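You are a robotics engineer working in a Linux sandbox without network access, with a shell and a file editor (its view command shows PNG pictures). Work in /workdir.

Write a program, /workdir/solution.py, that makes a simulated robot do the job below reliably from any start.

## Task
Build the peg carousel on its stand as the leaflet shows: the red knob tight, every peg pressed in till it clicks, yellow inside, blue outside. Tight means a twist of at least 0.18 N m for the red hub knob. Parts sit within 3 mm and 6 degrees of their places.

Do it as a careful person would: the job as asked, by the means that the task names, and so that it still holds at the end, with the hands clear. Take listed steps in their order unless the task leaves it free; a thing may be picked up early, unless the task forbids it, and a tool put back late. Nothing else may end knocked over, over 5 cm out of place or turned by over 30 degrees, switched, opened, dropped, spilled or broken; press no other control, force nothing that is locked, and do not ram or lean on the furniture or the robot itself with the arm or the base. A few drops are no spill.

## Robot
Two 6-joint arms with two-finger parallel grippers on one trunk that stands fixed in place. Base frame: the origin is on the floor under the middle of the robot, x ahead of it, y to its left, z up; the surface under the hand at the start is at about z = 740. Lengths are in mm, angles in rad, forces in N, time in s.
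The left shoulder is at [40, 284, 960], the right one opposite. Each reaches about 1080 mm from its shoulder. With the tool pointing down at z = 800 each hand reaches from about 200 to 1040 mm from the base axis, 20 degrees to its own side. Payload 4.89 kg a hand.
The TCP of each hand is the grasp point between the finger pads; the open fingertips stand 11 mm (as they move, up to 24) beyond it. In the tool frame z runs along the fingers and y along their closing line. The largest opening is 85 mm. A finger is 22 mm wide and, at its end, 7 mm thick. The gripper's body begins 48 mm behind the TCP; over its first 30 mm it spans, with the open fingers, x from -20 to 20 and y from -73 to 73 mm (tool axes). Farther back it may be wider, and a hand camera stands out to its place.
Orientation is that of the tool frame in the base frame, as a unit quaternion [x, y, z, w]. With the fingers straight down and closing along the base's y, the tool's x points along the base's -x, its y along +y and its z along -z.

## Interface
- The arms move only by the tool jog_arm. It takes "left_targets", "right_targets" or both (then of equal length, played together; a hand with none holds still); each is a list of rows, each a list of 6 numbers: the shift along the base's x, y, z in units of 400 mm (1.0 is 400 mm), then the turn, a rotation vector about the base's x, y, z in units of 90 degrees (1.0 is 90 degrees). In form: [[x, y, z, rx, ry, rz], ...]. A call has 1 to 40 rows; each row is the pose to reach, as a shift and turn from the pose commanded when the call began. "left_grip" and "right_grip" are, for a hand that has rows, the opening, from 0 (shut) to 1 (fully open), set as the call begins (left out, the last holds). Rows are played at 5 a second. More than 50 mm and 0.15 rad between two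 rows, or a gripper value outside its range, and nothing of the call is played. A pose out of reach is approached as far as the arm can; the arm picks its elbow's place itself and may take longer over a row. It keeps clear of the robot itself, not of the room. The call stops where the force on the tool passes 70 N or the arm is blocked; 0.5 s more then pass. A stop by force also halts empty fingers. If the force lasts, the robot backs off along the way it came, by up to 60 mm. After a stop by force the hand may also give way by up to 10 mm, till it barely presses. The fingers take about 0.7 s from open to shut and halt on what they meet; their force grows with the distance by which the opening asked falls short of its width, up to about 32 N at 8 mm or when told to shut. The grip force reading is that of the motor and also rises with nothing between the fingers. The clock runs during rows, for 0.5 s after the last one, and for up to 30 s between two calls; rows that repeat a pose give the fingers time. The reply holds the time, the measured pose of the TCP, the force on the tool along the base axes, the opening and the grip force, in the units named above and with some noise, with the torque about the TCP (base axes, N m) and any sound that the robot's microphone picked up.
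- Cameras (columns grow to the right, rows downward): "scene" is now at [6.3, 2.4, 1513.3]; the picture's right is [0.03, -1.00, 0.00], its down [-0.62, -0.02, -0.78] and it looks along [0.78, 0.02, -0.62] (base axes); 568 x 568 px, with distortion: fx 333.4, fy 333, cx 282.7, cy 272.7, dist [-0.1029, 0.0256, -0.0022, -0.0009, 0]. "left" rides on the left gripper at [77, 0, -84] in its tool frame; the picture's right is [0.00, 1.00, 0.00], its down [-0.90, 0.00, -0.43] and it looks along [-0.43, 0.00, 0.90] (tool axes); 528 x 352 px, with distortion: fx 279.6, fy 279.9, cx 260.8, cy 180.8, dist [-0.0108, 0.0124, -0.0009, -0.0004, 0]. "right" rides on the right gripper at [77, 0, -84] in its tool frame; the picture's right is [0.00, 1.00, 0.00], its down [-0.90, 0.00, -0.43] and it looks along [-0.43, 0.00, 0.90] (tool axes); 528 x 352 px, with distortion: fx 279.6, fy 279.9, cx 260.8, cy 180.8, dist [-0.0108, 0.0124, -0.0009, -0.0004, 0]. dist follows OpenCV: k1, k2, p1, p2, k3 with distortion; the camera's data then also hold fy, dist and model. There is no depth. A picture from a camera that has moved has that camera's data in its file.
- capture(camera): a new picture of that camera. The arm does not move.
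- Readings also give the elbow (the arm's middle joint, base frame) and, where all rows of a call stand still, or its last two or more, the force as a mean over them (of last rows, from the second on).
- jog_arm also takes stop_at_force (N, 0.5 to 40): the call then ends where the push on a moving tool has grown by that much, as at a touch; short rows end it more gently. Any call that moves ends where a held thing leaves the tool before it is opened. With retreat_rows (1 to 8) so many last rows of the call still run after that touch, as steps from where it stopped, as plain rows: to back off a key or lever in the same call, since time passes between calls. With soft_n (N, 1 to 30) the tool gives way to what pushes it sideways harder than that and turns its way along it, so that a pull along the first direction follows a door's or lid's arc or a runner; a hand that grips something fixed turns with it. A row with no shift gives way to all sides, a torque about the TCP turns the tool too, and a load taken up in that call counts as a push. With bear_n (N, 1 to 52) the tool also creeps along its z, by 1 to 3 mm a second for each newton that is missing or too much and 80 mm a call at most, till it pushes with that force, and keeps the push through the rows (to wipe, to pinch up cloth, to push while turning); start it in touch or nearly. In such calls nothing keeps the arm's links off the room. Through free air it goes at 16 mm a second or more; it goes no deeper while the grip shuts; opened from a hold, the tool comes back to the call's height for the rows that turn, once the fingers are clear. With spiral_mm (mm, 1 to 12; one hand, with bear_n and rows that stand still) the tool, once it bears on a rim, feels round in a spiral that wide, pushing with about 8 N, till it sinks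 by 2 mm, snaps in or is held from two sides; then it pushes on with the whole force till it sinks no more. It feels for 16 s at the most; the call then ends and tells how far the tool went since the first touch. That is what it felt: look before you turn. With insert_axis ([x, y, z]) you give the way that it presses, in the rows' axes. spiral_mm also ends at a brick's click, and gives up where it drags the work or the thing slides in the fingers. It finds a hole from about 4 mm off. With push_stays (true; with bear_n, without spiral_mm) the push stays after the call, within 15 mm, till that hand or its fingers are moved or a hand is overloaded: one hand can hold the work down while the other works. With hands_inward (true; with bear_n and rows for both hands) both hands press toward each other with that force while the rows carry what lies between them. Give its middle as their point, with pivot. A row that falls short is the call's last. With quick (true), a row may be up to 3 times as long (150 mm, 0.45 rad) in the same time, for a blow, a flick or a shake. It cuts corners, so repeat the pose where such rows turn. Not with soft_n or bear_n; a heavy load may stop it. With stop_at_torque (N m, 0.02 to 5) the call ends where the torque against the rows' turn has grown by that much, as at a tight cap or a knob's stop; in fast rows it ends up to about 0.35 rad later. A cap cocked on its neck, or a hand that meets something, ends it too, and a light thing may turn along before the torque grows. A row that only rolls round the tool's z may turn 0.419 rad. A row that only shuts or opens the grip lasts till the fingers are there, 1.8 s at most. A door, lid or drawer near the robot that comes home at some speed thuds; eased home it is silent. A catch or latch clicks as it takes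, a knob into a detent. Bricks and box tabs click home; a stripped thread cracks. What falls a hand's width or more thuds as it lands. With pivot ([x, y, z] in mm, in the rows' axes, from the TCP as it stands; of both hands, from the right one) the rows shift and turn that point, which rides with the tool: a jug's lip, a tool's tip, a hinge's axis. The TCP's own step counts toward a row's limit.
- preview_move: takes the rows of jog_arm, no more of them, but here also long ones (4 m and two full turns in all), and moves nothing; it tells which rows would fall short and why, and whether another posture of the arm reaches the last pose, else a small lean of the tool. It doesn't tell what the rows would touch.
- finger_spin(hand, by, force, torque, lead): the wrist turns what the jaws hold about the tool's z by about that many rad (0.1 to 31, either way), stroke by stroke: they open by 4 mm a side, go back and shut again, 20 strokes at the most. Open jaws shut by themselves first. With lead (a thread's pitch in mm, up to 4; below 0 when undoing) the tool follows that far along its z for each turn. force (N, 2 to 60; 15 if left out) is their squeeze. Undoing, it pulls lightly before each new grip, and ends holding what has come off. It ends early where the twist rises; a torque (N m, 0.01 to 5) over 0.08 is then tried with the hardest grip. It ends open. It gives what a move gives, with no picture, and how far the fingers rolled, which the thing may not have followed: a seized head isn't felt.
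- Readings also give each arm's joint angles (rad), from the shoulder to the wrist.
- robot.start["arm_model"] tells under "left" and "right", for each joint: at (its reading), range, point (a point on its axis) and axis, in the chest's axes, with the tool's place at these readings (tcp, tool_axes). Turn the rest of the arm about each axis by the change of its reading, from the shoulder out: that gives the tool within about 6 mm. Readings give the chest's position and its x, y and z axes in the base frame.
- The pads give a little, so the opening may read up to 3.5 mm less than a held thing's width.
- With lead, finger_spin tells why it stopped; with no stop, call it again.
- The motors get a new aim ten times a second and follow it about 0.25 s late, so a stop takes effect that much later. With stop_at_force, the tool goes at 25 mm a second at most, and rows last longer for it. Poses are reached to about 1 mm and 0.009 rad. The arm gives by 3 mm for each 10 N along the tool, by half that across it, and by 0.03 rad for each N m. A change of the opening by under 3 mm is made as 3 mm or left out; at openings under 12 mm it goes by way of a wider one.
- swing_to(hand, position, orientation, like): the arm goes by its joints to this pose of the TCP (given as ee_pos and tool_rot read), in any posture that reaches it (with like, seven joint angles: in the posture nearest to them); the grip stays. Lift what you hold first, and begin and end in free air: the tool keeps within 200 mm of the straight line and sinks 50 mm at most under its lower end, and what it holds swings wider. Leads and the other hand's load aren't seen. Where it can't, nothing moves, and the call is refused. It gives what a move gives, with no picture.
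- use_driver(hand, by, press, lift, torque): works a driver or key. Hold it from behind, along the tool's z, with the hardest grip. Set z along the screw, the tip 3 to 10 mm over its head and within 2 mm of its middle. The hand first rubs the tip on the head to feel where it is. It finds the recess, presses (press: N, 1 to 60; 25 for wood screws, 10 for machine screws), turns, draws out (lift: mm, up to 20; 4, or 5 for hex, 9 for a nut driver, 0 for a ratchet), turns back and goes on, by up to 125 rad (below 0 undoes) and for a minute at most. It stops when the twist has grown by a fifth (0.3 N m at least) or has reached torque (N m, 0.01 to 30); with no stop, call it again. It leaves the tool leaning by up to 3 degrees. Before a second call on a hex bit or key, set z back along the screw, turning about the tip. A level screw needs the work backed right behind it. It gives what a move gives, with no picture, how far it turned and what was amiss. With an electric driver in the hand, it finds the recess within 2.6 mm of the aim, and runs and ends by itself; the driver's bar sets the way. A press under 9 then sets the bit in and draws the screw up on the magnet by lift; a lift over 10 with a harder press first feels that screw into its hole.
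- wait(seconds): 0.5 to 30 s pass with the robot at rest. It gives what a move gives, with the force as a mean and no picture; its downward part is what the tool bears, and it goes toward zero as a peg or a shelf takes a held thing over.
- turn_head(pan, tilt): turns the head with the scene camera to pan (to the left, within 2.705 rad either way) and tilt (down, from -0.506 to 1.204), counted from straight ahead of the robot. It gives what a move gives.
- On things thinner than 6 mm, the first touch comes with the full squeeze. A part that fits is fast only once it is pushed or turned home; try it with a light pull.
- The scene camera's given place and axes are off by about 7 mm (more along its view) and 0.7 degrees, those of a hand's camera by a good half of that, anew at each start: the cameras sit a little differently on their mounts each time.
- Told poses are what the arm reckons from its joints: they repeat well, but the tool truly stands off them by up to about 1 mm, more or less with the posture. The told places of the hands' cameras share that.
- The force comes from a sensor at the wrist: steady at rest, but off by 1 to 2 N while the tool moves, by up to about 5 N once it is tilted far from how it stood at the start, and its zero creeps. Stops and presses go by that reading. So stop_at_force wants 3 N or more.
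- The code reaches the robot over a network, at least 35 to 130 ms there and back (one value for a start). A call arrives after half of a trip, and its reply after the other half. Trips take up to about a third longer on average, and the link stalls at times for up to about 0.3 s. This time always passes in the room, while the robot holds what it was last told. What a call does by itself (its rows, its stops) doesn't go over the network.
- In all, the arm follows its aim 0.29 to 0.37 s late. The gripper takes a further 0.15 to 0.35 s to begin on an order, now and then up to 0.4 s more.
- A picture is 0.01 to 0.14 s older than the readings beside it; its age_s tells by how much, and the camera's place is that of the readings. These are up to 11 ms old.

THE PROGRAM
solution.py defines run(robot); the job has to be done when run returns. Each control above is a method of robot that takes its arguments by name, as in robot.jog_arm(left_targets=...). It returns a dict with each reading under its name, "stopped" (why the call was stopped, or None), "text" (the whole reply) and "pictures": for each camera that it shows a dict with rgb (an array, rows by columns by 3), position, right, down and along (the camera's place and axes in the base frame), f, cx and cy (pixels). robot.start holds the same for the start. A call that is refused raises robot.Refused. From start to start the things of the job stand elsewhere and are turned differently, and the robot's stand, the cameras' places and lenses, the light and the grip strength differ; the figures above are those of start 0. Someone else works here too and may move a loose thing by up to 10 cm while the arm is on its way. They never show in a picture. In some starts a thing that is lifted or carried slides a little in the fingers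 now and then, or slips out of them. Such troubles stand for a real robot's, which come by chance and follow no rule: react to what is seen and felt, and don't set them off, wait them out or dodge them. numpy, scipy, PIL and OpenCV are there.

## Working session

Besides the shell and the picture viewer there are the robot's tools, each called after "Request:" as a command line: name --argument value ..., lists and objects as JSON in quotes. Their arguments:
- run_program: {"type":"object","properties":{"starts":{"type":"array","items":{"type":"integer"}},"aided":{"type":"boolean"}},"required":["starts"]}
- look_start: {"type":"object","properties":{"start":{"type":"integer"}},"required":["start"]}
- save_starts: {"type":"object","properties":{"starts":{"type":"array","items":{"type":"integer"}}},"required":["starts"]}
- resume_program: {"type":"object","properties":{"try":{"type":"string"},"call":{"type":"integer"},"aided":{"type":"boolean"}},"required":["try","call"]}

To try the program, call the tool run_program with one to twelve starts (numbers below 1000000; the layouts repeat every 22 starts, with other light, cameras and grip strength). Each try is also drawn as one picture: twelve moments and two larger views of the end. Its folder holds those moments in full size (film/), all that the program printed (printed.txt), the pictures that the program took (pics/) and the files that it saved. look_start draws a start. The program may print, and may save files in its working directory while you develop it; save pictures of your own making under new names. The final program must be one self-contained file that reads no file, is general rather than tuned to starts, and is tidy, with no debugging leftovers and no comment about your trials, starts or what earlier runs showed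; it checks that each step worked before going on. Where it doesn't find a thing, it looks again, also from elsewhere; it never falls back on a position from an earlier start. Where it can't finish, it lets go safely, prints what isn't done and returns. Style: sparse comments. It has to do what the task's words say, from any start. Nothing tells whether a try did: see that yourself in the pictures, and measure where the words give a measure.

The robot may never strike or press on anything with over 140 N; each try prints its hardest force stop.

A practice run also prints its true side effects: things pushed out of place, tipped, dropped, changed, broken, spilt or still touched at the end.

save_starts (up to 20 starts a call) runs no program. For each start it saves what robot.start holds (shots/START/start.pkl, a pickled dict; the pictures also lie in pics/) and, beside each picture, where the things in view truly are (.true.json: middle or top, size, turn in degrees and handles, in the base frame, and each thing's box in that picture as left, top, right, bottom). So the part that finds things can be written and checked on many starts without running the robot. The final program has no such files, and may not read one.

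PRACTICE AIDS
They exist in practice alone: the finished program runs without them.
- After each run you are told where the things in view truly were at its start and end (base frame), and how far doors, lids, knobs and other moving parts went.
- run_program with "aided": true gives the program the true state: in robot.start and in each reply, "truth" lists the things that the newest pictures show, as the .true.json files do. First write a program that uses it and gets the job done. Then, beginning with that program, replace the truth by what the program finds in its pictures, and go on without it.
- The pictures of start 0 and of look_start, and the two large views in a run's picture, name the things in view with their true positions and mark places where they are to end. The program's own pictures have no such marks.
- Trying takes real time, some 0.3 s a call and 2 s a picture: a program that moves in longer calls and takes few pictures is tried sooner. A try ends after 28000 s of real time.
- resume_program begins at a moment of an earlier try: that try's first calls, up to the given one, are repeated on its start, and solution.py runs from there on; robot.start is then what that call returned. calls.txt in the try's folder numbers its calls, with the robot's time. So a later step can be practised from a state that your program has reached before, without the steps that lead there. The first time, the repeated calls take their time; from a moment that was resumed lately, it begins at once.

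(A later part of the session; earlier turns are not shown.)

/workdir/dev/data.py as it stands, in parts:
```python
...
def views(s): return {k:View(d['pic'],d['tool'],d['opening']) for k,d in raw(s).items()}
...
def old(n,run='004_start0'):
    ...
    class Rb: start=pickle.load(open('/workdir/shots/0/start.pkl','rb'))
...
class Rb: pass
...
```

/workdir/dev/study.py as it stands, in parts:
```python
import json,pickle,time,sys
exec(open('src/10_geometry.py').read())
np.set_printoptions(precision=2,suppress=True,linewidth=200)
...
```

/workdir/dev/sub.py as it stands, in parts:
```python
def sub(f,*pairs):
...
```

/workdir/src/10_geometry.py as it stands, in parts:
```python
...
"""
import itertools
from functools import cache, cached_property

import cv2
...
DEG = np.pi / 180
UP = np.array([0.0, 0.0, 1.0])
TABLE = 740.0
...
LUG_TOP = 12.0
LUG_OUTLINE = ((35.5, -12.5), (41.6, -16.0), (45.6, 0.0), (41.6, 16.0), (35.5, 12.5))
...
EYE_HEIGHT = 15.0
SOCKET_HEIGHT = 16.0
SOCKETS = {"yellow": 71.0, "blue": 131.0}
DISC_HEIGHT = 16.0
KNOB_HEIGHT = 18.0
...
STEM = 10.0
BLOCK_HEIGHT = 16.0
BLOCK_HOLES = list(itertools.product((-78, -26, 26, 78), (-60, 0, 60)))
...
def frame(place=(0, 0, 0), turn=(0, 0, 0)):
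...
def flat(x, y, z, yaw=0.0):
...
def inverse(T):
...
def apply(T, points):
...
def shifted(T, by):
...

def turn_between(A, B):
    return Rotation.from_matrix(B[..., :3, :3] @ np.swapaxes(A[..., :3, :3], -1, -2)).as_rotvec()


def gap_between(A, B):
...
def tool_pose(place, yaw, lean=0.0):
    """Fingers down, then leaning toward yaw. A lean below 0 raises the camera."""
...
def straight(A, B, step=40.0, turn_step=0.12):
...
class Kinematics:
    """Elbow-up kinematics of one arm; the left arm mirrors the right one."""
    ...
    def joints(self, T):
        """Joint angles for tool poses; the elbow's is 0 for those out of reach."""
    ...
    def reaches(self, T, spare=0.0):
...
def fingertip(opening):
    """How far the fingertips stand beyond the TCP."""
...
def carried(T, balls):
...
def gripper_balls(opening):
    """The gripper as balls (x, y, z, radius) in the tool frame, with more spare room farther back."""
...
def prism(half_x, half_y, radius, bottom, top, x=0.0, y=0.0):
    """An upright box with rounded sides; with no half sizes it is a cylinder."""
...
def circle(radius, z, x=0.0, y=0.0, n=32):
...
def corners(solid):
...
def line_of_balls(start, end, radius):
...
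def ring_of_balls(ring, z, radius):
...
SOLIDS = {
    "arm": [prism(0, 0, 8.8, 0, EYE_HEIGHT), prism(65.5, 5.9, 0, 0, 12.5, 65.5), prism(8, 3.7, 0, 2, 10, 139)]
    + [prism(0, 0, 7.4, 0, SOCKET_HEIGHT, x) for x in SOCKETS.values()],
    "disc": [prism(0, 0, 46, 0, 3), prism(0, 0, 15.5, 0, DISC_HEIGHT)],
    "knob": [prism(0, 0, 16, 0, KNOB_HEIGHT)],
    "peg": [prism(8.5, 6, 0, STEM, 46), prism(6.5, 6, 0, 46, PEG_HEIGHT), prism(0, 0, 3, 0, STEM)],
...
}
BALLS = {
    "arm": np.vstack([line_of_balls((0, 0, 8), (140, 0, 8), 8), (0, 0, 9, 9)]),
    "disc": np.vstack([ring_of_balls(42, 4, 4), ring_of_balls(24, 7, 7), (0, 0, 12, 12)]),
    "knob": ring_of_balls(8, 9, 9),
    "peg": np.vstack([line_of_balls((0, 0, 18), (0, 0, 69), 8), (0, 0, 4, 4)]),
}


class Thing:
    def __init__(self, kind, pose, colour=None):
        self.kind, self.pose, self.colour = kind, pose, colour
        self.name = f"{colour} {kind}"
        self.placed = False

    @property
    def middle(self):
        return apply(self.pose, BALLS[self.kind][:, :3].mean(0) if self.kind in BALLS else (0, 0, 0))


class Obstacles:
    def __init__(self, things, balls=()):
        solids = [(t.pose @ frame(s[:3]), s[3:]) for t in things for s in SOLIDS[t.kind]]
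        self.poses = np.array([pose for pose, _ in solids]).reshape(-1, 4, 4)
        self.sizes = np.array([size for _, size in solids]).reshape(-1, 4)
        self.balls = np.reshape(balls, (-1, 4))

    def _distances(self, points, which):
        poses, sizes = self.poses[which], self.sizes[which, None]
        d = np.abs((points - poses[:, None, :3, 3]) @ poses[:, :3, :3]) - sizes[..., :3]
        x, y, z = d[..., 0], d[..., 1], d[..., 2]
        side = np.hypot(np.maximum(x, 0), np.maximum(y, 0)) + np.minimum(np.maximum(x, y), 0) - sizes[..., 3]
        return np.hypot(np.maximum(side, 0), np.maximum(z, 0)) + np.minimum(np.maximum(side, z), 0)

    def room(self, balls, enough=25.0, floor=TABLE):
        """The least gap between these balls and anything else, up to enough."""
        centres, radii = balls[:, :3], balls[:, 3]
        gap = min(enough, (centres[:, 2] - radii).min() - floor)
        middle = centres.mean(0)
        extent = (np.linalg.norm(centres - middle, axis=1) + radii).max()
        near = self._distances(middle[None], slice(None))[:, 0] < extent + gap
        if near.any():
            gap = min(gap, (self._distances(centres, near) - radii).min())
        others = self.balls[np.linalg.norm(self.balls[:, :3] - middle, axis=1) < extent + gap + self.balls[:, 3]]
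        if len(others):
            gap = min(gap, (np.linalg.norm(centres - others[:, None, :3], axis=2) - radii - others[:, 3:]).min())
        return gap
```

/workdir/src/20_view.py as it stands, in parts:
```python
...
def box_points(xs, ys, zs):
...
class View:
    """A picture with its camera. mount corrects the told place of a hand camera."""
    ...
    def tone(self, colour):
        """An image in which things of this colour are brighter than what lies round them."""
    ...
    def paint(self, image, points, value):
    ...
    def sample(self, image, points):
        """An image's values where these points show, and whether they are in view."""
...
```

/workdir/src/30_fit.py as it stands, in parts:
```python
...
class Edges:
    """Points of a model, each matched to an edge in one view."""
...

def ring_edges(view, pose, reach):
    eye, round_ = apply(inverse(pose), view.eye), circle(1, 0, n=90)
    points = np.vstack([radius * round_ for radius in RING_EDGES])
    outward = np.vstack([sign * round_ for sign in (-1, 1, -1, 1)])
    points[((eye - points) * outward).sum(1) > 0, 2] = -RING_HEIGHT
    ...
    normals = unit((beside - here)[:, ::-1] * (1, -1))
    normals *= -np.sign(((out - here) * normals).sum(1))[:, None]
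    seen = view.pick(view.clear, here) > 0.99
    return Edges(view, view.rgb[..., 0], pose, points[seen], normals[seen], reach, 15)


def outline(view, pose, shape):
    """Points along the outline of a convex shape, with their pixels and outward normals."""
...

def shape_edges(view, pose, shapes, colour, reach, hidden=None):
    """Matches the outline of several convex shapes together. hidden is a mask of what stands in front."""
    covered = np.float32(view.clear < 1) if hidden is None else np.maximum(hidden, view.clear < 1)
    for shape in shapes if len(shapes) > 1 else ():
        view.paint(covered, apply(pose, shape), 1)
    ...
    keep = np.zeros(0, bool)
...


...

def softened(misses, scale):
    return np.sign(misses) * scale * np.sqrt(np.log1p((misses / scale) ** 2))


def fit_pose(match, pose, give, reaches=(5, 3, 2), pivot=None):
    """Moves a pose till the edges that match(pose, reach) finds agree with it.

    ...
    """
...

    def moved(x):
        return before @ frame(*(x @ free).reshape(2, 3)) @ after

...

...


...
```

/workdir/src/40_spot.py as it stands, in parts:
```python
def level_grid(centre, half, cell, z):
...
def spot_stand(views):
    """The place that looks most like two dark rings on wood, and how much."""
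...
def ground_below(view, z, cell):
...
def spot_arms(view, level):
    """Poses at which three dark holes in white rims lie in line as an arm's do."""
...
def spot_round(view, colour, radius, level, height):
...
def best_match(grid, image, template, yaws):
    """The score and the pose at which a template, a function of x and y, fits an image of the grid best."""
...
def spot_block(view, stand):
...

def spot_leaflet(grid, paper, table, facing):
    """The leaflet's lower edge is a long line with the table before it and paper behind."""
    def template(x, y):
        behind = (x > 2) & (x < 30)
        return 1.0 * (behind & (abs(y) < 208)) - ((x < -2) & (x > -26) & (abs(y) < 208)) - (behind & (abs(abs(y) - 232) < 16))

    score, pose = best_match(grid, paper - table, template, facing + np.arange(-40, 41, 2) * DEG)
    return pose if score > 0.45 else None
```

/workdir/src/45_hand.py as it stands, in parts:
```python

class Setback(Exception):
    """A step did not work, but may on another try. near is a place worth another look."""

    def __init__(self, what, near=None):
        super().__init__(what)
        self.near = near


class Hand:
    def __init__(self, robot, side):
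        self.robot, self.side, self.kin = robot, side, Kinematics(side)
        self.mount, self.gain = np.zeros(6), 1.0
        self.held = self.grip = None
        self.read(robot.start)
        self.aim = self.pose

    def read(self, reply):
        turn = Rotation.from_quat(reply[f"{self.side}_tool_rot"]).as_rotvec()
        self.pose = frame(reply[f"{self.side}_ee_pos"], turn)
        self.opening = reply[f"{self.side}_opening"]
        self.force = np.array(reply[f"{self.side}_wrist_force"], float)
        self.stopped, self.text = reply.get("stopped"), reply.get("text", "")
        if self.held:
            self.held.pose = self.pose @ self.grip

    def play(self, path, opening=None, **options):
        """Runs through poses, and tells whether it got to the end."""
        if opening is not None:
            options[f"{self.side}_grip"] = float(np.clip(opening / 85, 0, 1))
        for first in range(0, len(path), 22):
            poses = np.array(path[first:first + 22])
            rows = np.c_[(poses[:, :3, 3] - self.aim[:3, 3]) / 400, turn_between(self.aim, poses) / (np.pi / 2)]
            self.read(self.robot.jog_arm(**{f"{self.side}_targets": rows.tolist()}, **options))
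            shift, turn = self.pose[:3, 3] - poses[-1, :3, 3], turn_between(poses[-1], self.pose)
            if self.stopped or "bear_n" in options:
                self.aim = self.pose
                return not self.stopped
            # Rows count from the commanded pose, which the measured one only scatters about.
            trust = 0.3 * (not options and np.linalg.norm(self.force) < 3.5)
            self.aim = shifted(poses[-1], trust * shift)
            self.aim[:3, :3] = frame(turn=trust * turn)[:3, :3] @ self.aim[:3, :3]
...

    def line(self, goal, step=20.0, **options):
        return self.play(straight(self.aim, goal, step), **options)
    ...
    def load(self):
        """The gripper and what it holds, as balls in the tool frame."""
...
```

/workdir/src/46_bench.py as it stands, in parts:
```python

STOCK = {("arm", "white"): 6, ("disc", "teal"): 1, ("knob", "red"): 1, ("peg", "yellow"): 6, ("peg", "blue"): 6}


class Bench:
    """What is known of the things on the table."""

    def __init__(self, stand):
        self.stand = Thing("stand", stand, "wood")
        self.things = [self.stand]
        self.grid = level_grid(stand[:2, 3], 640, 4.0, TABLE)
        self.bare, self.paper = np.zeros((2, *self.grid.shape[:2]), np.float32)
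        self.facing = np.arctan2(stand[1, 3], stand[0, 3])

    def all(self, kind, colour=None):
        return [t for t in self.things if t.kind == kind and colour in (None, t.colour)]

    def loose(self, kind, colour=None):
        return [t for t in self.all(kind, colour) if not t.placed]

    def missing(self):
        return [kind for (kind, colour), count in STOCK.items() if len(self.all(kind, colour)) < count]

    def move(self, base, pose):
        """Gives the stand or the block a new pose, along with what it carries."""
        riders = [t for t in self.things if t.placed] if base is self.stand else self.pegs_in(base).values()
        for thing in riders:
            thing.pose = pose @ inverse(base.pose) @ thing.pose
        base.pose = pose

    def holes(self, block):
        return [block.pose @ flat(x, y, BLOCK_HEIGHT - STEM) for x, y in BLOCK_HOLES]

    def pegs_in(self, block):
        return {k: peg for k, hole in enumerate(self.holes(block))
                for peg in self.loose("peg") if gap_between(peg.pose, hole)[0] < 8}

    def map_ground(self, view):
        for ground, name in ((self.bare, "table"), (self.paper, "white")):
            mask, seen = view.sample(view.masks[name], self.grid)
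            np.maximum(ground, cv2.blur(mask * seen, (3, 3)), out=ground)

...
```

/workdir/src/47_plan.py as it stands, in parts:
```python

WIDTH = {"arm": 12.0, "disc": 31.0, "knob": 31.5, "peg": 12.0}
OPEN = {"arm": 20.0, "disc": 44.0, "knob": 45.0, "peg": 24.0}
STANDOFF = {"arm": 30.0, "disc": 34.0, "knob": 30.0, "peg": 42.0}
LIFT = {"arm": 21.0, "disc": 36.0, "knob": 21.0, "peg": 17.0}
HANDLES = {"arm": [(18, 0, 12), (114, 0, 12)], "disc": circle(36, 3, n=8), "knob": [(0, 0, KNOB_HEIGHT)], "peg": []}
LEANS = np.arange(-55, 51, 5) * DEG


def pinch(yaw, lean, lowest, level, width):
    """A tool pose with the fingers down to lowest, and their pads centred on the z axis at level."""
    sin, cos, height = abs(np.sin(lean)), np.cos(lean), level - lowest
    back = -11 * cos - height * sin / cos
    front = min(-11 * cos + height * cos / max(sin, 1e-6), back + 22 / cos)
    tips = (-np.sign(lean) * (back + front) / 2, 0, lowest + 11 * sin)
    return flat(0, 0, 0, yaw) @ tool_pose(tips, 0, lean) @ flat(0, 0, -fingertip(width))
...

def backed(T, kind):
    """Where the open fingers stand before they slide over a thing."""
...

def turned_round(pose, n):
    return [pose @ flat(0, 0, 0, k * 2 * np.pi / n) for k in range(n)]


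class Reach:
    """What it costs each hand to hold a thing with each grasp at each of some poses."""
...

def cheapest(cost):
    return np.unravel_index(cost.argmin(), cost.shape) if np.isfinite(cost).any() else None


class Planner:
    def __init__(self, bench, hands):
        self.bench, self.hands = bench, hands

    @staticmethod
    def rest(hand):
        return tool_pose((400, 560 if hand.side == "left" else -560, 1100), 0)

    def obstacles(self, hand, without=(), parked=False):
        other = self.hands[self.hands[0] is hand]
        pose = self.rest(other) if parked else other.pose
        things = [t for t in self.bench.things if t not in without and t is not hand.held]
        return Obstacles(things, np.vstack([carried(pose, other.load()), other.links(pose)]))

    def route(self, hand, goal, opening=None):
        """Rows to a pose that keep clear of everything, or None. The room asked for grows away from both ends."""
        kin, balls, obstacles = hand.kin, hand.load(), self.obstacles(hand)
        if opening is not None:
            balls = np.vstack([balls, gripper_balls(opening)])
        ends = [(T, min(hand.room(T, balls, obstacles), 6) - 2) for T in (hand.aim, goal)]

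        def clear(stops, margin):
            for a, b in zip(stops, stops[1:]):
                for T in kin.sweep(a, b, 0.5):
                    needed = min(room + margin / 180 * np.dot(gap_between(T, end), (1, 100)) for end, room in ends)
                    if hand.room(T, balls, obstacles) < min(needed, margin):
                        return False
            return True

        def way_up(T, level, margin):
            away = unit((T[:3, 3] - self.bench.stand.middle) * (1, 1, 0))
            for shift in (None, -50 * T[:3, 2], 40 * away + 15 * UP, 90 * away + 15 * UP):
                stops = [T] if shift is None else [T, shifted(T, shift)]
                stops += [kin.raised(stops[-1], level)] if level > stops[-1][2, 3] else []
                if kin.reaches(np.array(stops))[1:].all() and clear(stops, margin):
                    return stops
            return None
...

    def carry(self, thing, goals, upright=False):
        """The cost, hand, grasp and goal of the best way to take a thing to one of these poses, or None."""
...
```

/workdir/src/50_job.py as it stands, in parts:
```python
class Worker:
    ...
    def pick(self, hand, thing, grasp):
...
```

```bash
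cd /workdir && cp -r src /tmp/src_v1 && python3 - <<'E'
import sys; sys.path.insert(0,'dev')
from sub import *
G='src/10_geometry.py'
sub(G,'''def turn_between(A, B):''','''def turned_round(pose, n):
    return [pose @ flat(0, 0, 0, k * 2 * np.pi / n) for k in range(n)]


def turn_between(A, B):''')
between(G,'BALLS = {','class Obstacles','''BALLS = {
    "arm": np.vstack([line_of_balls((0, 0, 8), (140, 0, 8), 8), (0, 0, 9, 9)]),
    "disc": np.vstack([ring_of_balls(42, 4, 4), ring_of_balls(24, 7, 7), (0, 0, 12, 12)]),
    "knob": ring_of_balls(8, 9, 9),
    "peg": np.vstack([line_of_balls((0, 0, 18), (0, 0, 69), 8), (0, 0, 4, 4)]),
    "block": np.vstack([line_of_balls((-92, y, 8), (92, y, 8), 8) for y in np.linspace(-74, 74, 7)]),
}
MIDDLES = {"arm": (69, 0, 6), "disc": (0, 0, 8), "knob": (0, 0, 12), "peg": (0, 0, 38)}


def laid(kind, height, roll=0, pitch=0):
    """A part's pose when it is turned about its middle, which lies that high over the origin."""
    return frame((0, 0, height), (roll * DEG, 0, 0)) @ frame(turn=(0, pitch * DEG, 0)) @ inverse(frame(MIDDLES[kind]))


# The ways in which each part can rest on a level top; the first is upright.
RESTS = {
    "arm": [laid("arm", 6), laid("arm", 8.2, 90), laid("arm", 8.2, -90), laid("arm", 10, 180)],
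    "disc": [laid("disc", 8), laid("disc", 8, 180)],
    "knob": [laid("knob", 12), laid("knob", 16, 0, 90), laid("knob", 6, 0, 180)],
    "peg": [laid("peg", 38), laid("peg", 7, 0, 90), laid("peg", 6.2, 90, 90)],
}


class Thing:
    def __init__(self, kind, pose, colour):
        self.kind, self.pose, self.colour = kind, pose, colour
        self.name = f"{colour} {kind}"
        self.fitted_to = None

    @property
    def middle(self):
        return apply(self.pose, MIDDLES.get(self.kind, (0, 0, 0)))

    @property
    def rest(self):
        return int(np.argmax([pose[2, :3] @ self.pose[2, :3] for pose in RESTS.get(self.kind, [self.pose])]))


''')
F='src/30_fit.py'
sub(F,'def ring_edges(view, pose, reach):','def ring_edges(view, pose, reach, hidden=0):',
'seen = view.pick(view.clear, here) > 0.99\n    return Edges(view, view.rgb','seen = view.pick(view.clear - hidden, here) > 0.99\n    return Edges(view, view.rgb')
between(F,'def shape_edges','def softened','''def shape_edges(view, pose, shapes, colour, reach, hidden=0, bodies=()):
    """Matches the joint outline of convex shapes, but not where it borders on the hidden mask or on bodies."""
    covered = np.maximum(1 - view.clear, hidden)
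    for shape in [*bodies, *shapes] if len(shapes) > 1 else ():
        view.paint(covered, apply(pose, shape), 1)
    points, pixels, normals = map(np.vstack, zip(*(outline(view, pose, shape) for shape in shapes)))
    keep = np.zeros(0, bool)
    if len(points):
        keep = (view.pick(covered, pixels + 2 * normals) < 0.3) & (view.pick(view.clear, pixels) > 0.99)
    return Edges(view, view.tone(colour), pose, points[keep], normals[keep], reach, 12)


def slab(half_x, half_y, z, x=0.0):
    return box_points((x - half_x, x + half_x), (-half_y, half_y), (z,))


LOBES = np.vstack([circle(3.8, z, x, n=16) for x in (-13.3, 13.3) for z in (6.3, 17)])
BODIES = {kind: [corners(solid) for solid in solids] for kind, solids in SOLIDS.items()}
BODIES["knob"] = [corners(prism(0, 0, 14.9, 6, KNOB_HEIGHT)), corners(prism(0, 0, 9, 0, 6))]
BODIES["knob"] += [apply(pose, LOBES) for pose in turned_round(np.eye(4), 8)[:4]]
BODIES["peg"] = [np.vstack([slab(half, 6, z) for half, z in ((8.4, 17), (6.7, 45), (5.2, 62), (3, 75.3))]),
                 corners(prism(0, 0, 6.3, STEM, 14)), corners(prism(0, 0, 3, 0, STEM))]
# What shows of an upright part, where that is not its whole body.
FACES = {
    "arm": [circle(8.9, EYE_HEIGHT), slab(65.5, 6, 12, 65.5)]
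    + [circle(7.6, SOCKET_HEIGHT, x) for x in SOCKETS.values()],
    "peg": BODIES["peg"][:2],
}
HOLES = {
    "arm": [circle(3.5, EYE_HEIGHT)] + [circle(3.3, SOCKET_HEIGHT - 1, x) for x in SOCKETS.values()],
    "disc": [circle(4.7, DISC_HEIGHT)],
}
MARKS = {
    "arm": np.linspace((8, 0, 9), (124, 0, 9), 30),
    "disc": np.vstack([circle(40, 3), circle(26, 3, n=16)]),
    "knob": circle(10, 15),
    "peg": np.linspace((0, 0, 20), (0, 0, 72), 20),
    "block": box_points(np.linspace(-90, 90, 7), np.linspace(-72, 72, 6), (BLOCK_HEIGHT,)),
}
LUGS = [apply(flat(0, 0, LUG_TOP, (30 + 60 * k) * DEG), np.c_[LUG_OUTLINE, np.zeros(5)]) for k in range(6)]


def thing_edges(thing, view, pose, reach, hidden):
    bodies = BODIES[thing.kind]
    if pose[2, 2] < 0.7:
        return [shape_edges(view, pose, bodies, thing.colour, reach, hidden)]
    edges = [shape_edges(view, pose, FACES.get(thing.kind, bodies), thing.colour, reach, hidden)]
    if thing.kind in HOLES:
        edges.append(shape_edges(view, pose, HOLES[thing.kind], "hole", reach, hidden))
    return edges


''')
sub(F,'def shape_edges(view, pose, shapes, colour, reach, hidden=0, bodies=()):\n    """Matches the joint outline of convex shapes, but not where it borders on the hidden mask or on bodies."""',
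 'def shape_edges(view, pose, shapes, colour, reach, hidden=0):\n    """Matches the joint outline of convex shapes. hidden is a mask of what stands in front."""','[*bodies, *shapes] if','shapes if')
between(F,'def fit_pose','    def moved','''def fit_pose(match, pose, give, reaches=(5, 3, 2), axes=None):
    """Moves a pose till the edges that match(pose, reach) finds agree with it.

    give is how far it may be off along and about some axes, by default the base's, through its origin.
    Returns the pose, and the share of the edges sought that lie where it says.
    """
    before = frame(pose[:3, 3]) if axes is None else axes
    free = np.diag(np.array(give, float))[np.nonzero(give)]
    after, x = inverse(before) @ pose, np.zeros(len(free))

''')
S='src/40_spot.py'
between(S,'def spot_leaflet','','''def spot_leaflet(grid, paper, table, facing):
    """The leaflet's lower edge is a long line with the table before it and paper behind."""
    def template(x, y):
        behind, before = (x > 2) & (x < 30), (x < -2) & (x > -26)
        return (abs(y) < 208) * (1.0 * behind - before) - behind * (abs(abs(y) - 232) < 16)

    score, pose = best_match(grid, paper - table, template, facing + np.arange(-40, 41, 2) * DEG)
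    return pose if score > 0.45 else None


def spot_patch(grid, image, kind):
    """The score, up to 0.5, and the pose of the patch that is most like a part's size."""
    half_x, half_y = {"arm": (76, 7), "disc": (41, 41), "knob": (14, 14), "peg": (36, 7)}[kind]

    def template(x, y):
        out = np.maximum(abs(x) - half_x, abs(y) - half_y)
        inside, border = out <= 0, abs(out - 8) < 4
        return inside / inside.sum() - border / border.sum()

    return best_match(grid, image, template, np.arange(0, 180, 5) * DEG)
''')
open('src/46_bench.py','w').write('''

STOCK = {("arm", "white"): 6, ("disc", "teal"): 1, ("knob", "red"): 1, ("peg", "yellow"): 6, ("peg", "blue"): 6}


class Bench:
    """What is known of the things on the table. Doubted ones count only as obstacles."""

    def __init__(self, stand):
        self.stand = Thing("stand", stand, "wood")
        self.things, self.doubted = [self.stand], []
        self.grid = level_grid(stand[:2, 3], 640, 4.0, TABLE)
        self.bare, self.paper = np.zeros((2, *self.grid.shape[:2]), np.float32)
        self.facing = np.arctan2(stand[1, 3], stand[0, 3])

    def all(self, kind, colour=None):
        return [t for t in self.things if t.kind == kind and colour in (None, t.colour)]

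    def loose(self, kind, colour=None):
        return [t for t in self.all(kind, colour) if not t.fitted_to]

    def fitted(self, kind, colour=None):
        return [t for t in self.all(kind, colour) if t.fitted_to]

    def missing(self):
        return [sort for sort, count in STOCK.items() if len(self.all(*sort)) < count]

    def doubt(self, thing):
        if thing in self.things:
            self.things.remove(thing)
            self.doubted.append(thing)

    def riders(self, base):
        if base.kind == "block":
            return [peg for peg in map(self.peg_in, self.holes()) if peg]
        return [t for t in self.things if t.fitted_to is base]

    def move(self, base, pose):
        """Gives a thing a new pose, along with what it carries."""
        for thing in self.riders(base):
            self.move(thing, pose @ inverse(base.pose) @ thing.pose)
        base.pose = pose

    def holes(self):
        return [block.pose @ flat(x, y, BLOCK_HEIGHT - STEM) for block in self.all("block") for x, y in BLOCK_HOLES]

    def peg_in(self, hole):
        return next((peg for peg in self.all("peg") if not peg.rest and gap_between(peg.pose, hole)[0] < 10), None)

    def map_ground(self, view):
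        for ground, name in ((self.bare, "table"), (self.paper, "white")):
            mask, seen = view.sample(view.masks[name], self.grid)
            np.maximum(ground, cv2.blur(mask * seen, (3, 3)), out=ground)

    def on_bare_table(self, points, margin):
        inside = cv2.distanceTransform(np.uint8(self.bare > 0.7), cv2.DIST_L2, 5) * 4.0
        return View.pick(inside, (points - self.grid[0, 0])[..., 1::-1] / 4.0) > margin

    def find_leaflet(self):
        pose = spot_leaflet(self.grid, self.paper * (1 - self.bare), self.bare, self.facing)
        if pose is not None:
            self.things.append(Thing("leaflet", pose, "white"))

    @staticmethod
    def cover(view, things, spare=1):
        """A mask of where these things show."""
        mask = np.zeros_like(view.clear)
        for thing in things:
            for body in BODIES[thing.kind]:
                points = apply(thing.pose, body)
                if ((points - view.eye) @ view.pose[:3, 2]).mean() > 20:
                    view.paint(mask, points, 1)
        return cv2.dilate(mask, np.ones((2 * spare + 1,) * 2, np.uint8))

    def hidden(self, view, thing):
        """A mask of what may stand between the camera and a thing."""
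        def in_front(other):
            nearer = np.hypot(*(other.middle - view.eye)[:2]) < np.hypot(*(thing.middle - view.eye)[:2]) - 8
            rise = other.middle[2] - thing.middle[2]
            return rise > (-40 if nearer and other.kind == thing.kind == "peg" else 6)

        return self.cover(view, [other for other in self.things if other is not thing and in_front(other)])

    def fit(self, views, thing, give, reaches=(5, 3, 2), axes=None, yaws=(0,)):
        """The pose near its known one that agrees best with these views, and how well it does."""
        masks = [self.hidden(view, thing) for view in views]
        if thing.kind == "knob" and not thing.rest:
            give, yaws = (*give[:5], 0.3), (0, -15, 15)

        def match(pose, reach):
            return [e for view, mask in zip(views, masks) for e in thing_edges(thing, view, pose, reach, mask)]

        fits = [fit_pose(match, thing.pose @ flat(0, 0, 0, yaw * DEG), give, reaches, axes) for yaw in yaws]
        return max(fits, key=lambda fit: fit[1])

    def in_view(self, view, thing):
        hidden, seen = view.sample(self.hidden(view, thing), apply(thing.pose, MARKS[thing.kind]))
        return (seen & (hidden < 0.5)).mean()

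    @staticmethod
    def shows(view, thing, colour):
        mask, seen = view.sample(view.masks[colour], apply(thing.pose, MARKS[thing.kind]))
        return (mask * seen).mean()

    def notice(self, view):
        """Brings the things that stand upright on the table or in a hole up to date with a picture."""
        self.map_ground(view)
        for thing in self.loose("arm") + self.loose("disc") + self.loose("knob"):
            if self.shows(view, thing, "table") > 0.6:
                self.things.remove(thing)
        spotted = [Thing("arm", pose, "white") for pose in spot_arms(view, TABLE)]
        spotted += [Thing("disc", pose, "teal") for pose in spot_round(view, "teal", 44, TABLE, 4)]
        spotted += [Thing("knob", pose, "red") for pose in spot_round(view, "red", 15, TABLE, KNOB_HEIGHT)]
        spotted += [Thing("block", pose, "wood") for pose in spot_block(view, self.stand.pose)]
        for thing in spotted:
            if self.in_view(view, thing) > 0.8:
                thing.pose, share = self.fit([view], thing, (30, 30, 0, 0, 0, 0.3))
                if share > 0.7:
                    self.enter(thing)
        self.notice_pegs(view, self.holes())
        self.notice_pegs(view, [arm.pose @ flat(x, 0, 9) for arm in self.fitted("arm") for x in SOCKETS.values()])

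    def enter(self, new):
        known = sorted(self.loose(new.kind, new.colour), key=lambda old: np.linalg.norm(old.middle - new.middle))
        if new.kind == "block" and known:
            self.move(known[0], min(turned_round(new.pose, 2), key=lambda pose: gap_between(pose, known[0].pose)[1]))
        elif known and np.linalg.norm(known[0].middle - new.middle) < 11:
            known[0].pose = new.pose
        elif len(self.all(new.kind, new.colour)) < STOCK.get((new.kind, new.colour), 1):
            self.things.append(new)
        elif known and new.kind == "arm":
            self.things.append(new)
        elif known:
            known[0].pose = new.pose

    def notice_pegs(self, view, holes):
        for hole, colour in itertools.product(holes, SOCKETS):
            peg = Thing("peg", hole, colour)
            if ("peg", colour) not in self.missing() or self.peg_in(hole):
                continue
            if self.shows(view, peg, colour) > 0.2 and self.in_view(view, peg) > 0.5:
                peg.pose, share = self.fit([view], peg, (1, 1, 1, 0.02, 0.02, 0))
                if share > 0.75:
                    self.things.append(peg)

    def spot_stray(self, views, kind, colour):
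        """Where a patch of a part's colour shows that no known thing accounts for, or None."""
        known = [t for t in self.things if t.colour == colour or t.kind == "leaflet"]
        best = (0.17, None)
        for level, others in ((TABLE, [self.stand]), (TABLE + BLOCK_HEIGHT, [self.stand]), (self.stand.middle[2], [])):
            grid = ground_below(views[0], level + 8, 2.0)
            image = 0
            for view in views:
                mask, seen = view.sample(view.masks[colour] * (1 - self.cover(view, known + others, 2)), grid)
                image = image + mask * seen / len(views)
            near = np.linalg.norm(grid - self.stand.middle, axis=-1) < (650 if others else 230)
            score, pose = spot_patch(grid, image * near, kind)
            if score > best[0]:
                best = (score, shifted(pose, -8 * UP))
        return best[1]

    def notice_stray(self, views, kind, colour):
        """Finds a part in any pose, from several views of the place where it fell."""
        spot = self.spot_stray(views, kind, colour)
        if spot is None:
            return
        give, found = (10, 10, 10, 0.25 if kind == "disc" else 0.01, 0.25, 0.3), []
        for rest in RESTS[kind][kind == "peg":]:
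            for pose in turned_round(spot, 8 if kind == "knob" and abs(rest[2, 2]) < 0.5 else 2):
                part = Thing(kind, pose @ rest, colour)
                part.pose, share = self.fit(views, part, give, (12, 8, 5, 3, 2), shifted(spot, 8 * UP))
                found.append((share, part))
        share, part = max(found, key=lambda item: item[0])
        if share > 0.55:
            self.things.append(part)
''')
P='src/47_plan.py'
between(P,'WIDTH = ','def pinch','''WIDTH = {"arm": 12.0, "disc": 31.0, "knob": 31.5, "peg": 12.0}
OPEN = {"arm": 20.0, "disc": 44.0, "knob": 45.0, "peg": 24.0}
STANDOFF = {"arm": 30.0, "disc": 34.0, "knob": 30.0, "peg": 42.0}
LIFT = {"arm": 22.0, "disc": 36.0, "knob": 22.0, "peg": 19.0}
HANDLES = {"arm": [(18, 0, 12), (114, 0, 12)], "disc": circle(36, 3, n=8), "knob": [(0, 0, KNOB_HEIGHT)],
           "block": box_points((-52, 0, 52), (-30, 30), (BLOCK_HEIGHT,))}
LEANS = np.arange(-55, 51, 5) * DEG
# How a fallen part is put down to bring it nearer to upright. An arm, let go past its balance, tips the rest of the way.
RIGHTED = {("arm", 1): laid("arm", 15, 39), ("arm", 2): laid("arm", 15, -39), ("arm", 3): laid("arm", 17, 129),
           ("knob", 1): RESTS["knob"][0], ("knob", 2): RESTS["knob"][1],
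           ("peg", 1): RESTS["peg"][0], ("peg", 2): RESTS["peg"][0]}


''')
between(P,'@cache','def backed','''@cache
def grasps(kind, rest):
    """Tool poses in the frame of a part that rests in this way, and what speaks against each."""
    found, all_round = [], kind in ("disc", "knob") and not rest
    for lean, yaw in itertools.product(LEANS, np.arange(0, 2, 1 / 16 if all_round else 1) * np.pi):
        if all_round:
            found.append((pinch(yaw, lean, 5, 12, 31), 0))
        elif kind == "knob":
            head = apply(RESTS[kind][rest], MIDDLES[kind])
            found.append((tool_pose(head, yaw, lean) @ flat(0, 0, 2 - fingertip(31)), 0))
            found.append((pinch(yaw, lean, 2, 9, 31), 10))
        elif kind == "arm":
            grasp = pinch(yaw, lean, 9.5, 14, 12) if rest else pinch(yaw, lean, 2.5, 11, 12)
            found += [(flat(x, 0, 0) @ grasp, 2 * yaw + extra) for x, extra in ((-26, 0), (32, 30), (-43, 30))]
        elif rest:
            found += [(flat(x, 0, 0) @ pinch(yaw, lean, 2, 11, 12), abs(x - 16)) for x in (16, 26, 0, -14)]
        else:
            found += [(pinch(yaw, lean, lowest, lowest + 14, 12), lowest - 44) for lowest in (44, 55)]
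    return inverse(RESTS[kind][rest]) @ np.array([pose for pose, _ in found]), np.array([cost for _, cost in found])


''')
between(P,'def turned_round','class Planner','''def cheapest(cost):
    return np.unravel_index(cost.argmin(), cost.shape) if np.isfinite(cost).any() else None


class Reach:
    """What it costs each hand to hold a part with each grasp at each of some poses."""

    def __init__(self, planner, part, poses, upright=False, among=slice(None)):
        self.hands, kind = planner.hands, part.kind
        self.grasps, cost = (values[among] for values in grasps(kind, part.rest))
        self.tools = np.array(poses)[:, None] @ self.grasps
        self.stages = np.array([self.tools, backed(self.tools, kind), shifted(self.tools, LIFT[kind] * UP)])
        lean = np.arccos(np.minimum(-self.tools[..., 2, 2], 1)) / DEG
        self.cost = np.array([cost + lean + self.strain(hand) for hand in self.hands])
        self.cost[:, lean > (1 if upright else 62)] = np.inf
        self.obstacles = [planner.obstacles(hand, [part], parked=True) for hand in self.hands]
        self.balls, self.checked = gripper_balls(OPEN[kind]), set()

    def strain(self, hand):
        q = hand.kin.joints(self.tools)
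        within = hand.kin.reaches(self.stages, 0.05).all(0)
        strain = 30 * np.maximum(0.6 - q[..., 2], 0) + 4 * np.maximum(abs(q[..., 5]) - 1.6, 0) + abs(q[..., 5])
        return np.where(within, strain, np.inf)

    def confirm(self, h, p, g):
        """Whether an entry stands as it is; one that is cramped gets dearer."""
        if (h, p, g) in self.checked:
            return True
        self.checked.add((h, p, g))
        room = np.inf
        for T in self.stages[:, p, g]:
            if room > 0:
                room = min(room, self.hands[h].room(T, self.balls, self.obstacles[h]))
        if room < 1.5:
            self.cost[h, p, g] += 25 if room > 0 else np.inf
        return room >= 1.5

    def least(self):
        while (best := cheapest(self.cost)) and not self.confirm(*best):
            pass
        return self.cost.min()

    def best_grasps(self, count=10):
        best = set()
        for h, cost in enumerate(self.cost):
            order = np.argwhere(np.isfinite(cost))[np.argsort(cost[np.isfinite(cost)])]
            found = set()
            for p, g in order:
                if len(found) < count and g not in found and (self.confirm(h, p, g) or np.isfinite(cost[p, g])):
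                    found.add(g)
            best |= found
        return best


''')
sub(P,'''    def rest(hand):''','''    def parked(hand):''','self.rest(other)','self.parked(other)','for t in self.bench.things if t not in without','for t in self.bench.things + self.bench.doubted if t not in without')
between(P,'    def carry(','','''    def uncluttered(self, part, poses):
        clutter = Obstacles([t for kind in RESTS for t in self.bench.loose(kind) if t is not part])
        return [pose for pose in poses if clutter.room(carried(pose, BALLS[part.kind]), 1, -np.inf) > 0]

    def carry(self, part, goals, upright=False):
        """The best way to take a part to one of these poses, or None."""
        goals = self.uncluttered(part, goals)
        if not goals:
            return None
        here, there = Reach(self, part, [part.pose]), Reach(self, part, goals, upright)
        while best := cheapest(here.cost + there.cost):
            h, p, g = best
            if here.confirm(h, 0, g) and there.confirm(h, p, g):
                return Way(here.cost[h, 0, g] + there.cost[best], part, self.hands[h], here.grasps[g], goals[p])
        return None

    def stopover(self, part, goals, upright=False):
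        """Like carry, but to a resting place from which another grasp gets it to a goal."""
        goals = self.uncluttered(part, goals)
        taking = goals and Reach(self, part, [part.pose]).best_grasps()
        giving = taking and Reach(self, part, goals, upright).best_grasps()
        spots = giving and self.resting_places(part, RESTS[part.kind][part.rest])
        if not spots:
            return None
        among = sorted(taking | giving)
        here, between = Reach(self, part, [part.pose], among=among), Reach(self, part, spots, among=among)
        there = Reach(self, part, goals, upright, among)
        while True:
            first, second = here.cost + between.cost, between.cost + 2 * there.cost.min(1, keepdims=True)
            total = first.min((0, 2)) + second.min((0, 2)) + np.arange(len(spots)) * 10 / len(spots)
            if not np.isfinite(total).any():
                return None
            s = total.argmin()
            (h, g), (h2, g2) = cheapest(first[:, s]), cheapest(second[:, s])
            if (here.confirm(h, 0, g) and there.confirm(h2, there.cost[h2, :, g2].argmin(), g2)
                    and between.confirm(h, s, g) and between.confirm(h2, s, g2)):
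                return Way(total[s], part, self.hands[h], here.grasps[g], spots[s])

    def righting(self, part):
        """The next move toward standing a fallen part up again, or None."""
        if (part.kind, part.rest) not in RIGHTED:
            return None
        goals = self.resting_places(part, RIGHTED[part.kind, part.rest], 60.0)[:300]
        return self.carry(part, goals) or self.stopover(part, goals)

    def resting_places(self, part, rest, spacing=35.0):
        """Free holes of the block for an upright peg, else free spots on the table, the nearest first."""
        bench = self.bench
        if rest is RESTS["peg"][0]:
            holes = [hole for hole in bench.holes() if not bench.peg_in(hole)]
            return self.uncluttered(part, [pose for hole in holes for pose in turned_round(hole, 8)])
        points = level_grid(bench.stand.middle, 480, spacing, TABLE).reshape(-1, 3)
        points = points[bench.on_bare_table(points, 30) & (np.linalg.norm(points[:, :2], axis=1) < 900)]
        points = points[np.argsort(np.linalg.norm(points - part.middle, axis=1))]
        if not len(points):
            return []
        turns = 12 if part.kind == "arm" or part.rest else 4
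        poses = np.array([pose @ rest for point in points for pose in turned_round(frame(point), turns)])
        balls, obstacles = BALLS[part.kind], Obstacles([t for t in bench.things if t is not part])
        spread = np.einsum("pij,bj->pbi", poses[:, :3, :3], balls[:, :3]) + poses[:, None, :3, 3]
        poses = poses[bench.on_bare_table(spread, 26).all(1)]
        return [pose for pose in poses if obstacles.room(carried(pose, balls), 35, -np.inf) >= 35]

    def touches(self, thing, points):
        """Hands, and poses in which their shut fingertips touch a thing from above at one of these points."""
        options = []
        for hand, point in itertools.product(self.hands, points):
            out = np.arctan2(*(point - hand.kin.shoulder)[1::-1])
            angles = list(itertools.product(np.arange(-165, 166, 15) * DEG, LEANS))
            poses = np.array([shifted(pinch(out + yaw, lean, 0, 0.01, 0), point) for yaw, lean in angles])
            within = hand.kin.reaches(poses, 0.05) & hand.kin.reaches(shifted(poses, HOVER * UP), 0.05)
            options += [(abs(lean) + abs(np.sin(yaw)) / 3 + abs(yaw) / 20, hand, pose)
                        for (yaw, lean), pose, ok in zip(angles, poses, within) if ok]
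        obstacles = {hand: self.obstacles(hand, [thing], parked=True) for hand in self.hands}
        options.sort(key=lambda option: option[0])
        return ((hand, pose) for _, hand, pose in options if hand.room(pose, SHUT, obstacles[hand]) > 2)

    def drag(self, part):
        """What to draw over the table to get at a part, with which hand, from which pose and how far, or None."""
        bench = self.bench
        thing = next((block for block in bench.all("block") if part in bench.riders(block)), part)
        if thing.middle[2] > TABLE + 20:
            return None
        moving, home = [thing, *bench.riders(thing)], thing.pose
        others, balls = Obstacles([t for t in bench.things if t not in moving]), carried(home, BALLS[thing.kind])
        needed = min(others.room(balls, 5, -np.inf), 4) - 1

        def prospect(pull):
            bench.move(thing, shifted(home, pull))
            cost = Reach(self, part, [part.pose]).least()
            distance = min(np.linalg.norm(part.middle - hand.kin.shoulder) for hand in self.hands)
            bench.move(thing, home)
            return min(cost, 200) + distance / 5

        pulls = [pull for length in ((75, 40) if thing is part else (22,)) for pull in circle(length, 0, n=12)
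                 if all(others.room(balls + np.r_[k / 5 * pull, 0], 5, -np.inf) > needed for k in range(1, 6))]
        top = thing.middle + (thing.middle[2] - TABLE) * UP
        touches = list(itertools.islice(self.touches(thing, [top] if thing.rest else apply(home, HANDLES[thing.kind])), 40))
        for pull, (hand, start) in itertools.product(sorted(pulls, key=prospect), touches):
            path, obstacles = straight(start, shifted(start, pull), 12), self.obstacles(hand, moving, parked=True)
            if hand.kin.reaches(shifted(path, HOVER * UP)).all() and all(hand.room(T, SHUT, obstacles) > 2 for T in path):
                return thing, hand, start, pull
        return None
''')
sub(P,'LEANS = np.arange','Way = namedtuple("Way", "cost part hand grasp goal")\nHOVER = 18.0\nSHUT = gripper_balls(0)\nLEANS = np.arange')
sub(G,'import itertools\n','import itertools\nfrom collections import namedtuple\n')
H='src/45_hand.py'
between(H,'class Setback','    def line(','''class Setback(Exception):
    """A step did not work, but may on another try. thing is what may not be where it was thought to be."""

    def __init__(self, what, thing=None):
        super().__init__(what)
        self.thing = thing


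class Hand:
    def __init__(self, robot, side):
        self.robot, self.side, self.kin = robot, side, Kinematics(side)
        self.mount, self.gain = np.zeros(6), 1.0
        self.held = self.grip = None
        self.clicks = 0
        self.read(robot.start)
        self.aim = self.pose

    def read(self, reply):
        turn = Rotation.from_quat(reply[f"{self.side}_tool_rot"]).as_rotvec()
        self.pose = frame(reply[f"{self.side}_ee_pos"], turn)
        self.opening = reply[f"{self.side}_opening"]
        self.force = np.array(reply[f"{self.side}_wrist_force"], float)
        self.stopped = reply.get("stopped") or ""
        self.clicks += any(line.startswith("heard") and "snap" in line for line in reply.get("text", "").splitlines())
        if self.held:
            self.held.pose = self.pose @ self.grip

    def call(self, control, **arguments):
        try:
            self.read(getattr(self.robot, control)(**arguments))
        except self.robot.Refused as refusal:
            raise Setback(f"the {self.side} arm refused a move: {refusal}") from refusal

    def play(self, path, opening=None, **options):
        """Runs through poses, and tells whether it got to the end."""
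        plain = not options
        if opening is not None:
            options[f"{self.side}_grip"] = float(np.clip(opening / 85, 0, 1))
        for first in range(0, len(path), 22):
            poses = np.array(path[first:first + 22])
            rows = np.c_[(poses[:, :3, 3] - self.aim[:3, 3]) / 400, turn_between(self.aim, poses) / (np.pi / 2)]
            self.call("jog_arm", **{f"{self.side}_targets": rows.tolist()}, **options)
            if self.stopped or "bear_n" in options:
                self.aim = self.pose
                return not self.stopped
            # Rows count from the commanded pose, which the measured one scatters about while the tool is unloaded.
            shift, turn = self.pose[:3, 3] - poses[-1, :3, 3], turn_between(poses[-1], self.pose)
            trust = 0.3 * (plain and opening is None and np.linalg.norm(self.force) < 3.5)
            self.aim = shifted(poses[-1], trust * shift)
            self.aim[:3, :3] = frame(turn=trust * turn)[:3, :3] @ self.aim[:3, :3]
        return True

    def spin(self, by, **options):
        self.call("finger_spin", hand=self.side, by=by, **options)
        self.aim = self.pose

''')
E
grep -h "HEIGHT" runs/011*/log.txt | awk '$5>4 && $5<11{printf "%d\n",$5*2}' | sort -n | uniq -c | awk '{printf "%.1f:%d ",$2/2,$1}'; cat > dev/t8.py <<'E'
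exec(open('dev/data.py').read())
for s in range(20):
    rb=Rb(); rb.start=pickle.load(open(f'shots/{s}/start.pkl','rb')); H=[Hand(rb,x) for x in('left','right')]
    V=[View(rb.start['pictures'][h.side],h.pose,h.opening) for h in H]; p,sc=spot_stand(V)
    for v in V: v.paint(v.clear,circle(200,828,*p[:2]),0)
    print(s,p[:2],'%.2f %.2f'%(sc,spot_stand(V)[1]),end=' | ')
E
python3 dev/t8.py
```

```text
4.0:1 4.5:2 5.0:2 5.5:3 6.0:10 6.5:14 7.0:11 7.5:4 8.0:1 9.0:2 9.5:5 10.0:7 0 [832.  36.] 0.84 0.15 | 1 [ 796. -188.] 0.57 0.12 | 2 [804. 136.] 1.08 0.19 | 3 [824. -24.] 0.90 0.12 | 4 [832.  92.] 0.81 0.16 | 5 [796. 176.] 0.70 0.14 | 6 [820.   0.] 0.83 0.13 | 7 [828.  56.] 0.57 0.18 | 8 [712. 456.] 0.97 0.14 | 9 [ 824. -188.] 0.91 0.14 | 10 [848.  56.] 0.76 0.12 | 11 [832.  36.] 0.55 0.20 | 12 [852.  52.] 0.70 0.17 | 13 [824. 124.] 0.57 0.13 | 14 [ 832. -152.] 0.79 0.20 | 15 [832. -32.] 0.63 0.18 | 16 [ 704. -412.] 0.20 0.15 | 17 [ 816. -164.] 0.61 0.12 | 18 [844. -76.] 0.62 0.13 | 19 [816.  44.] 0.49 0.12 | 
```

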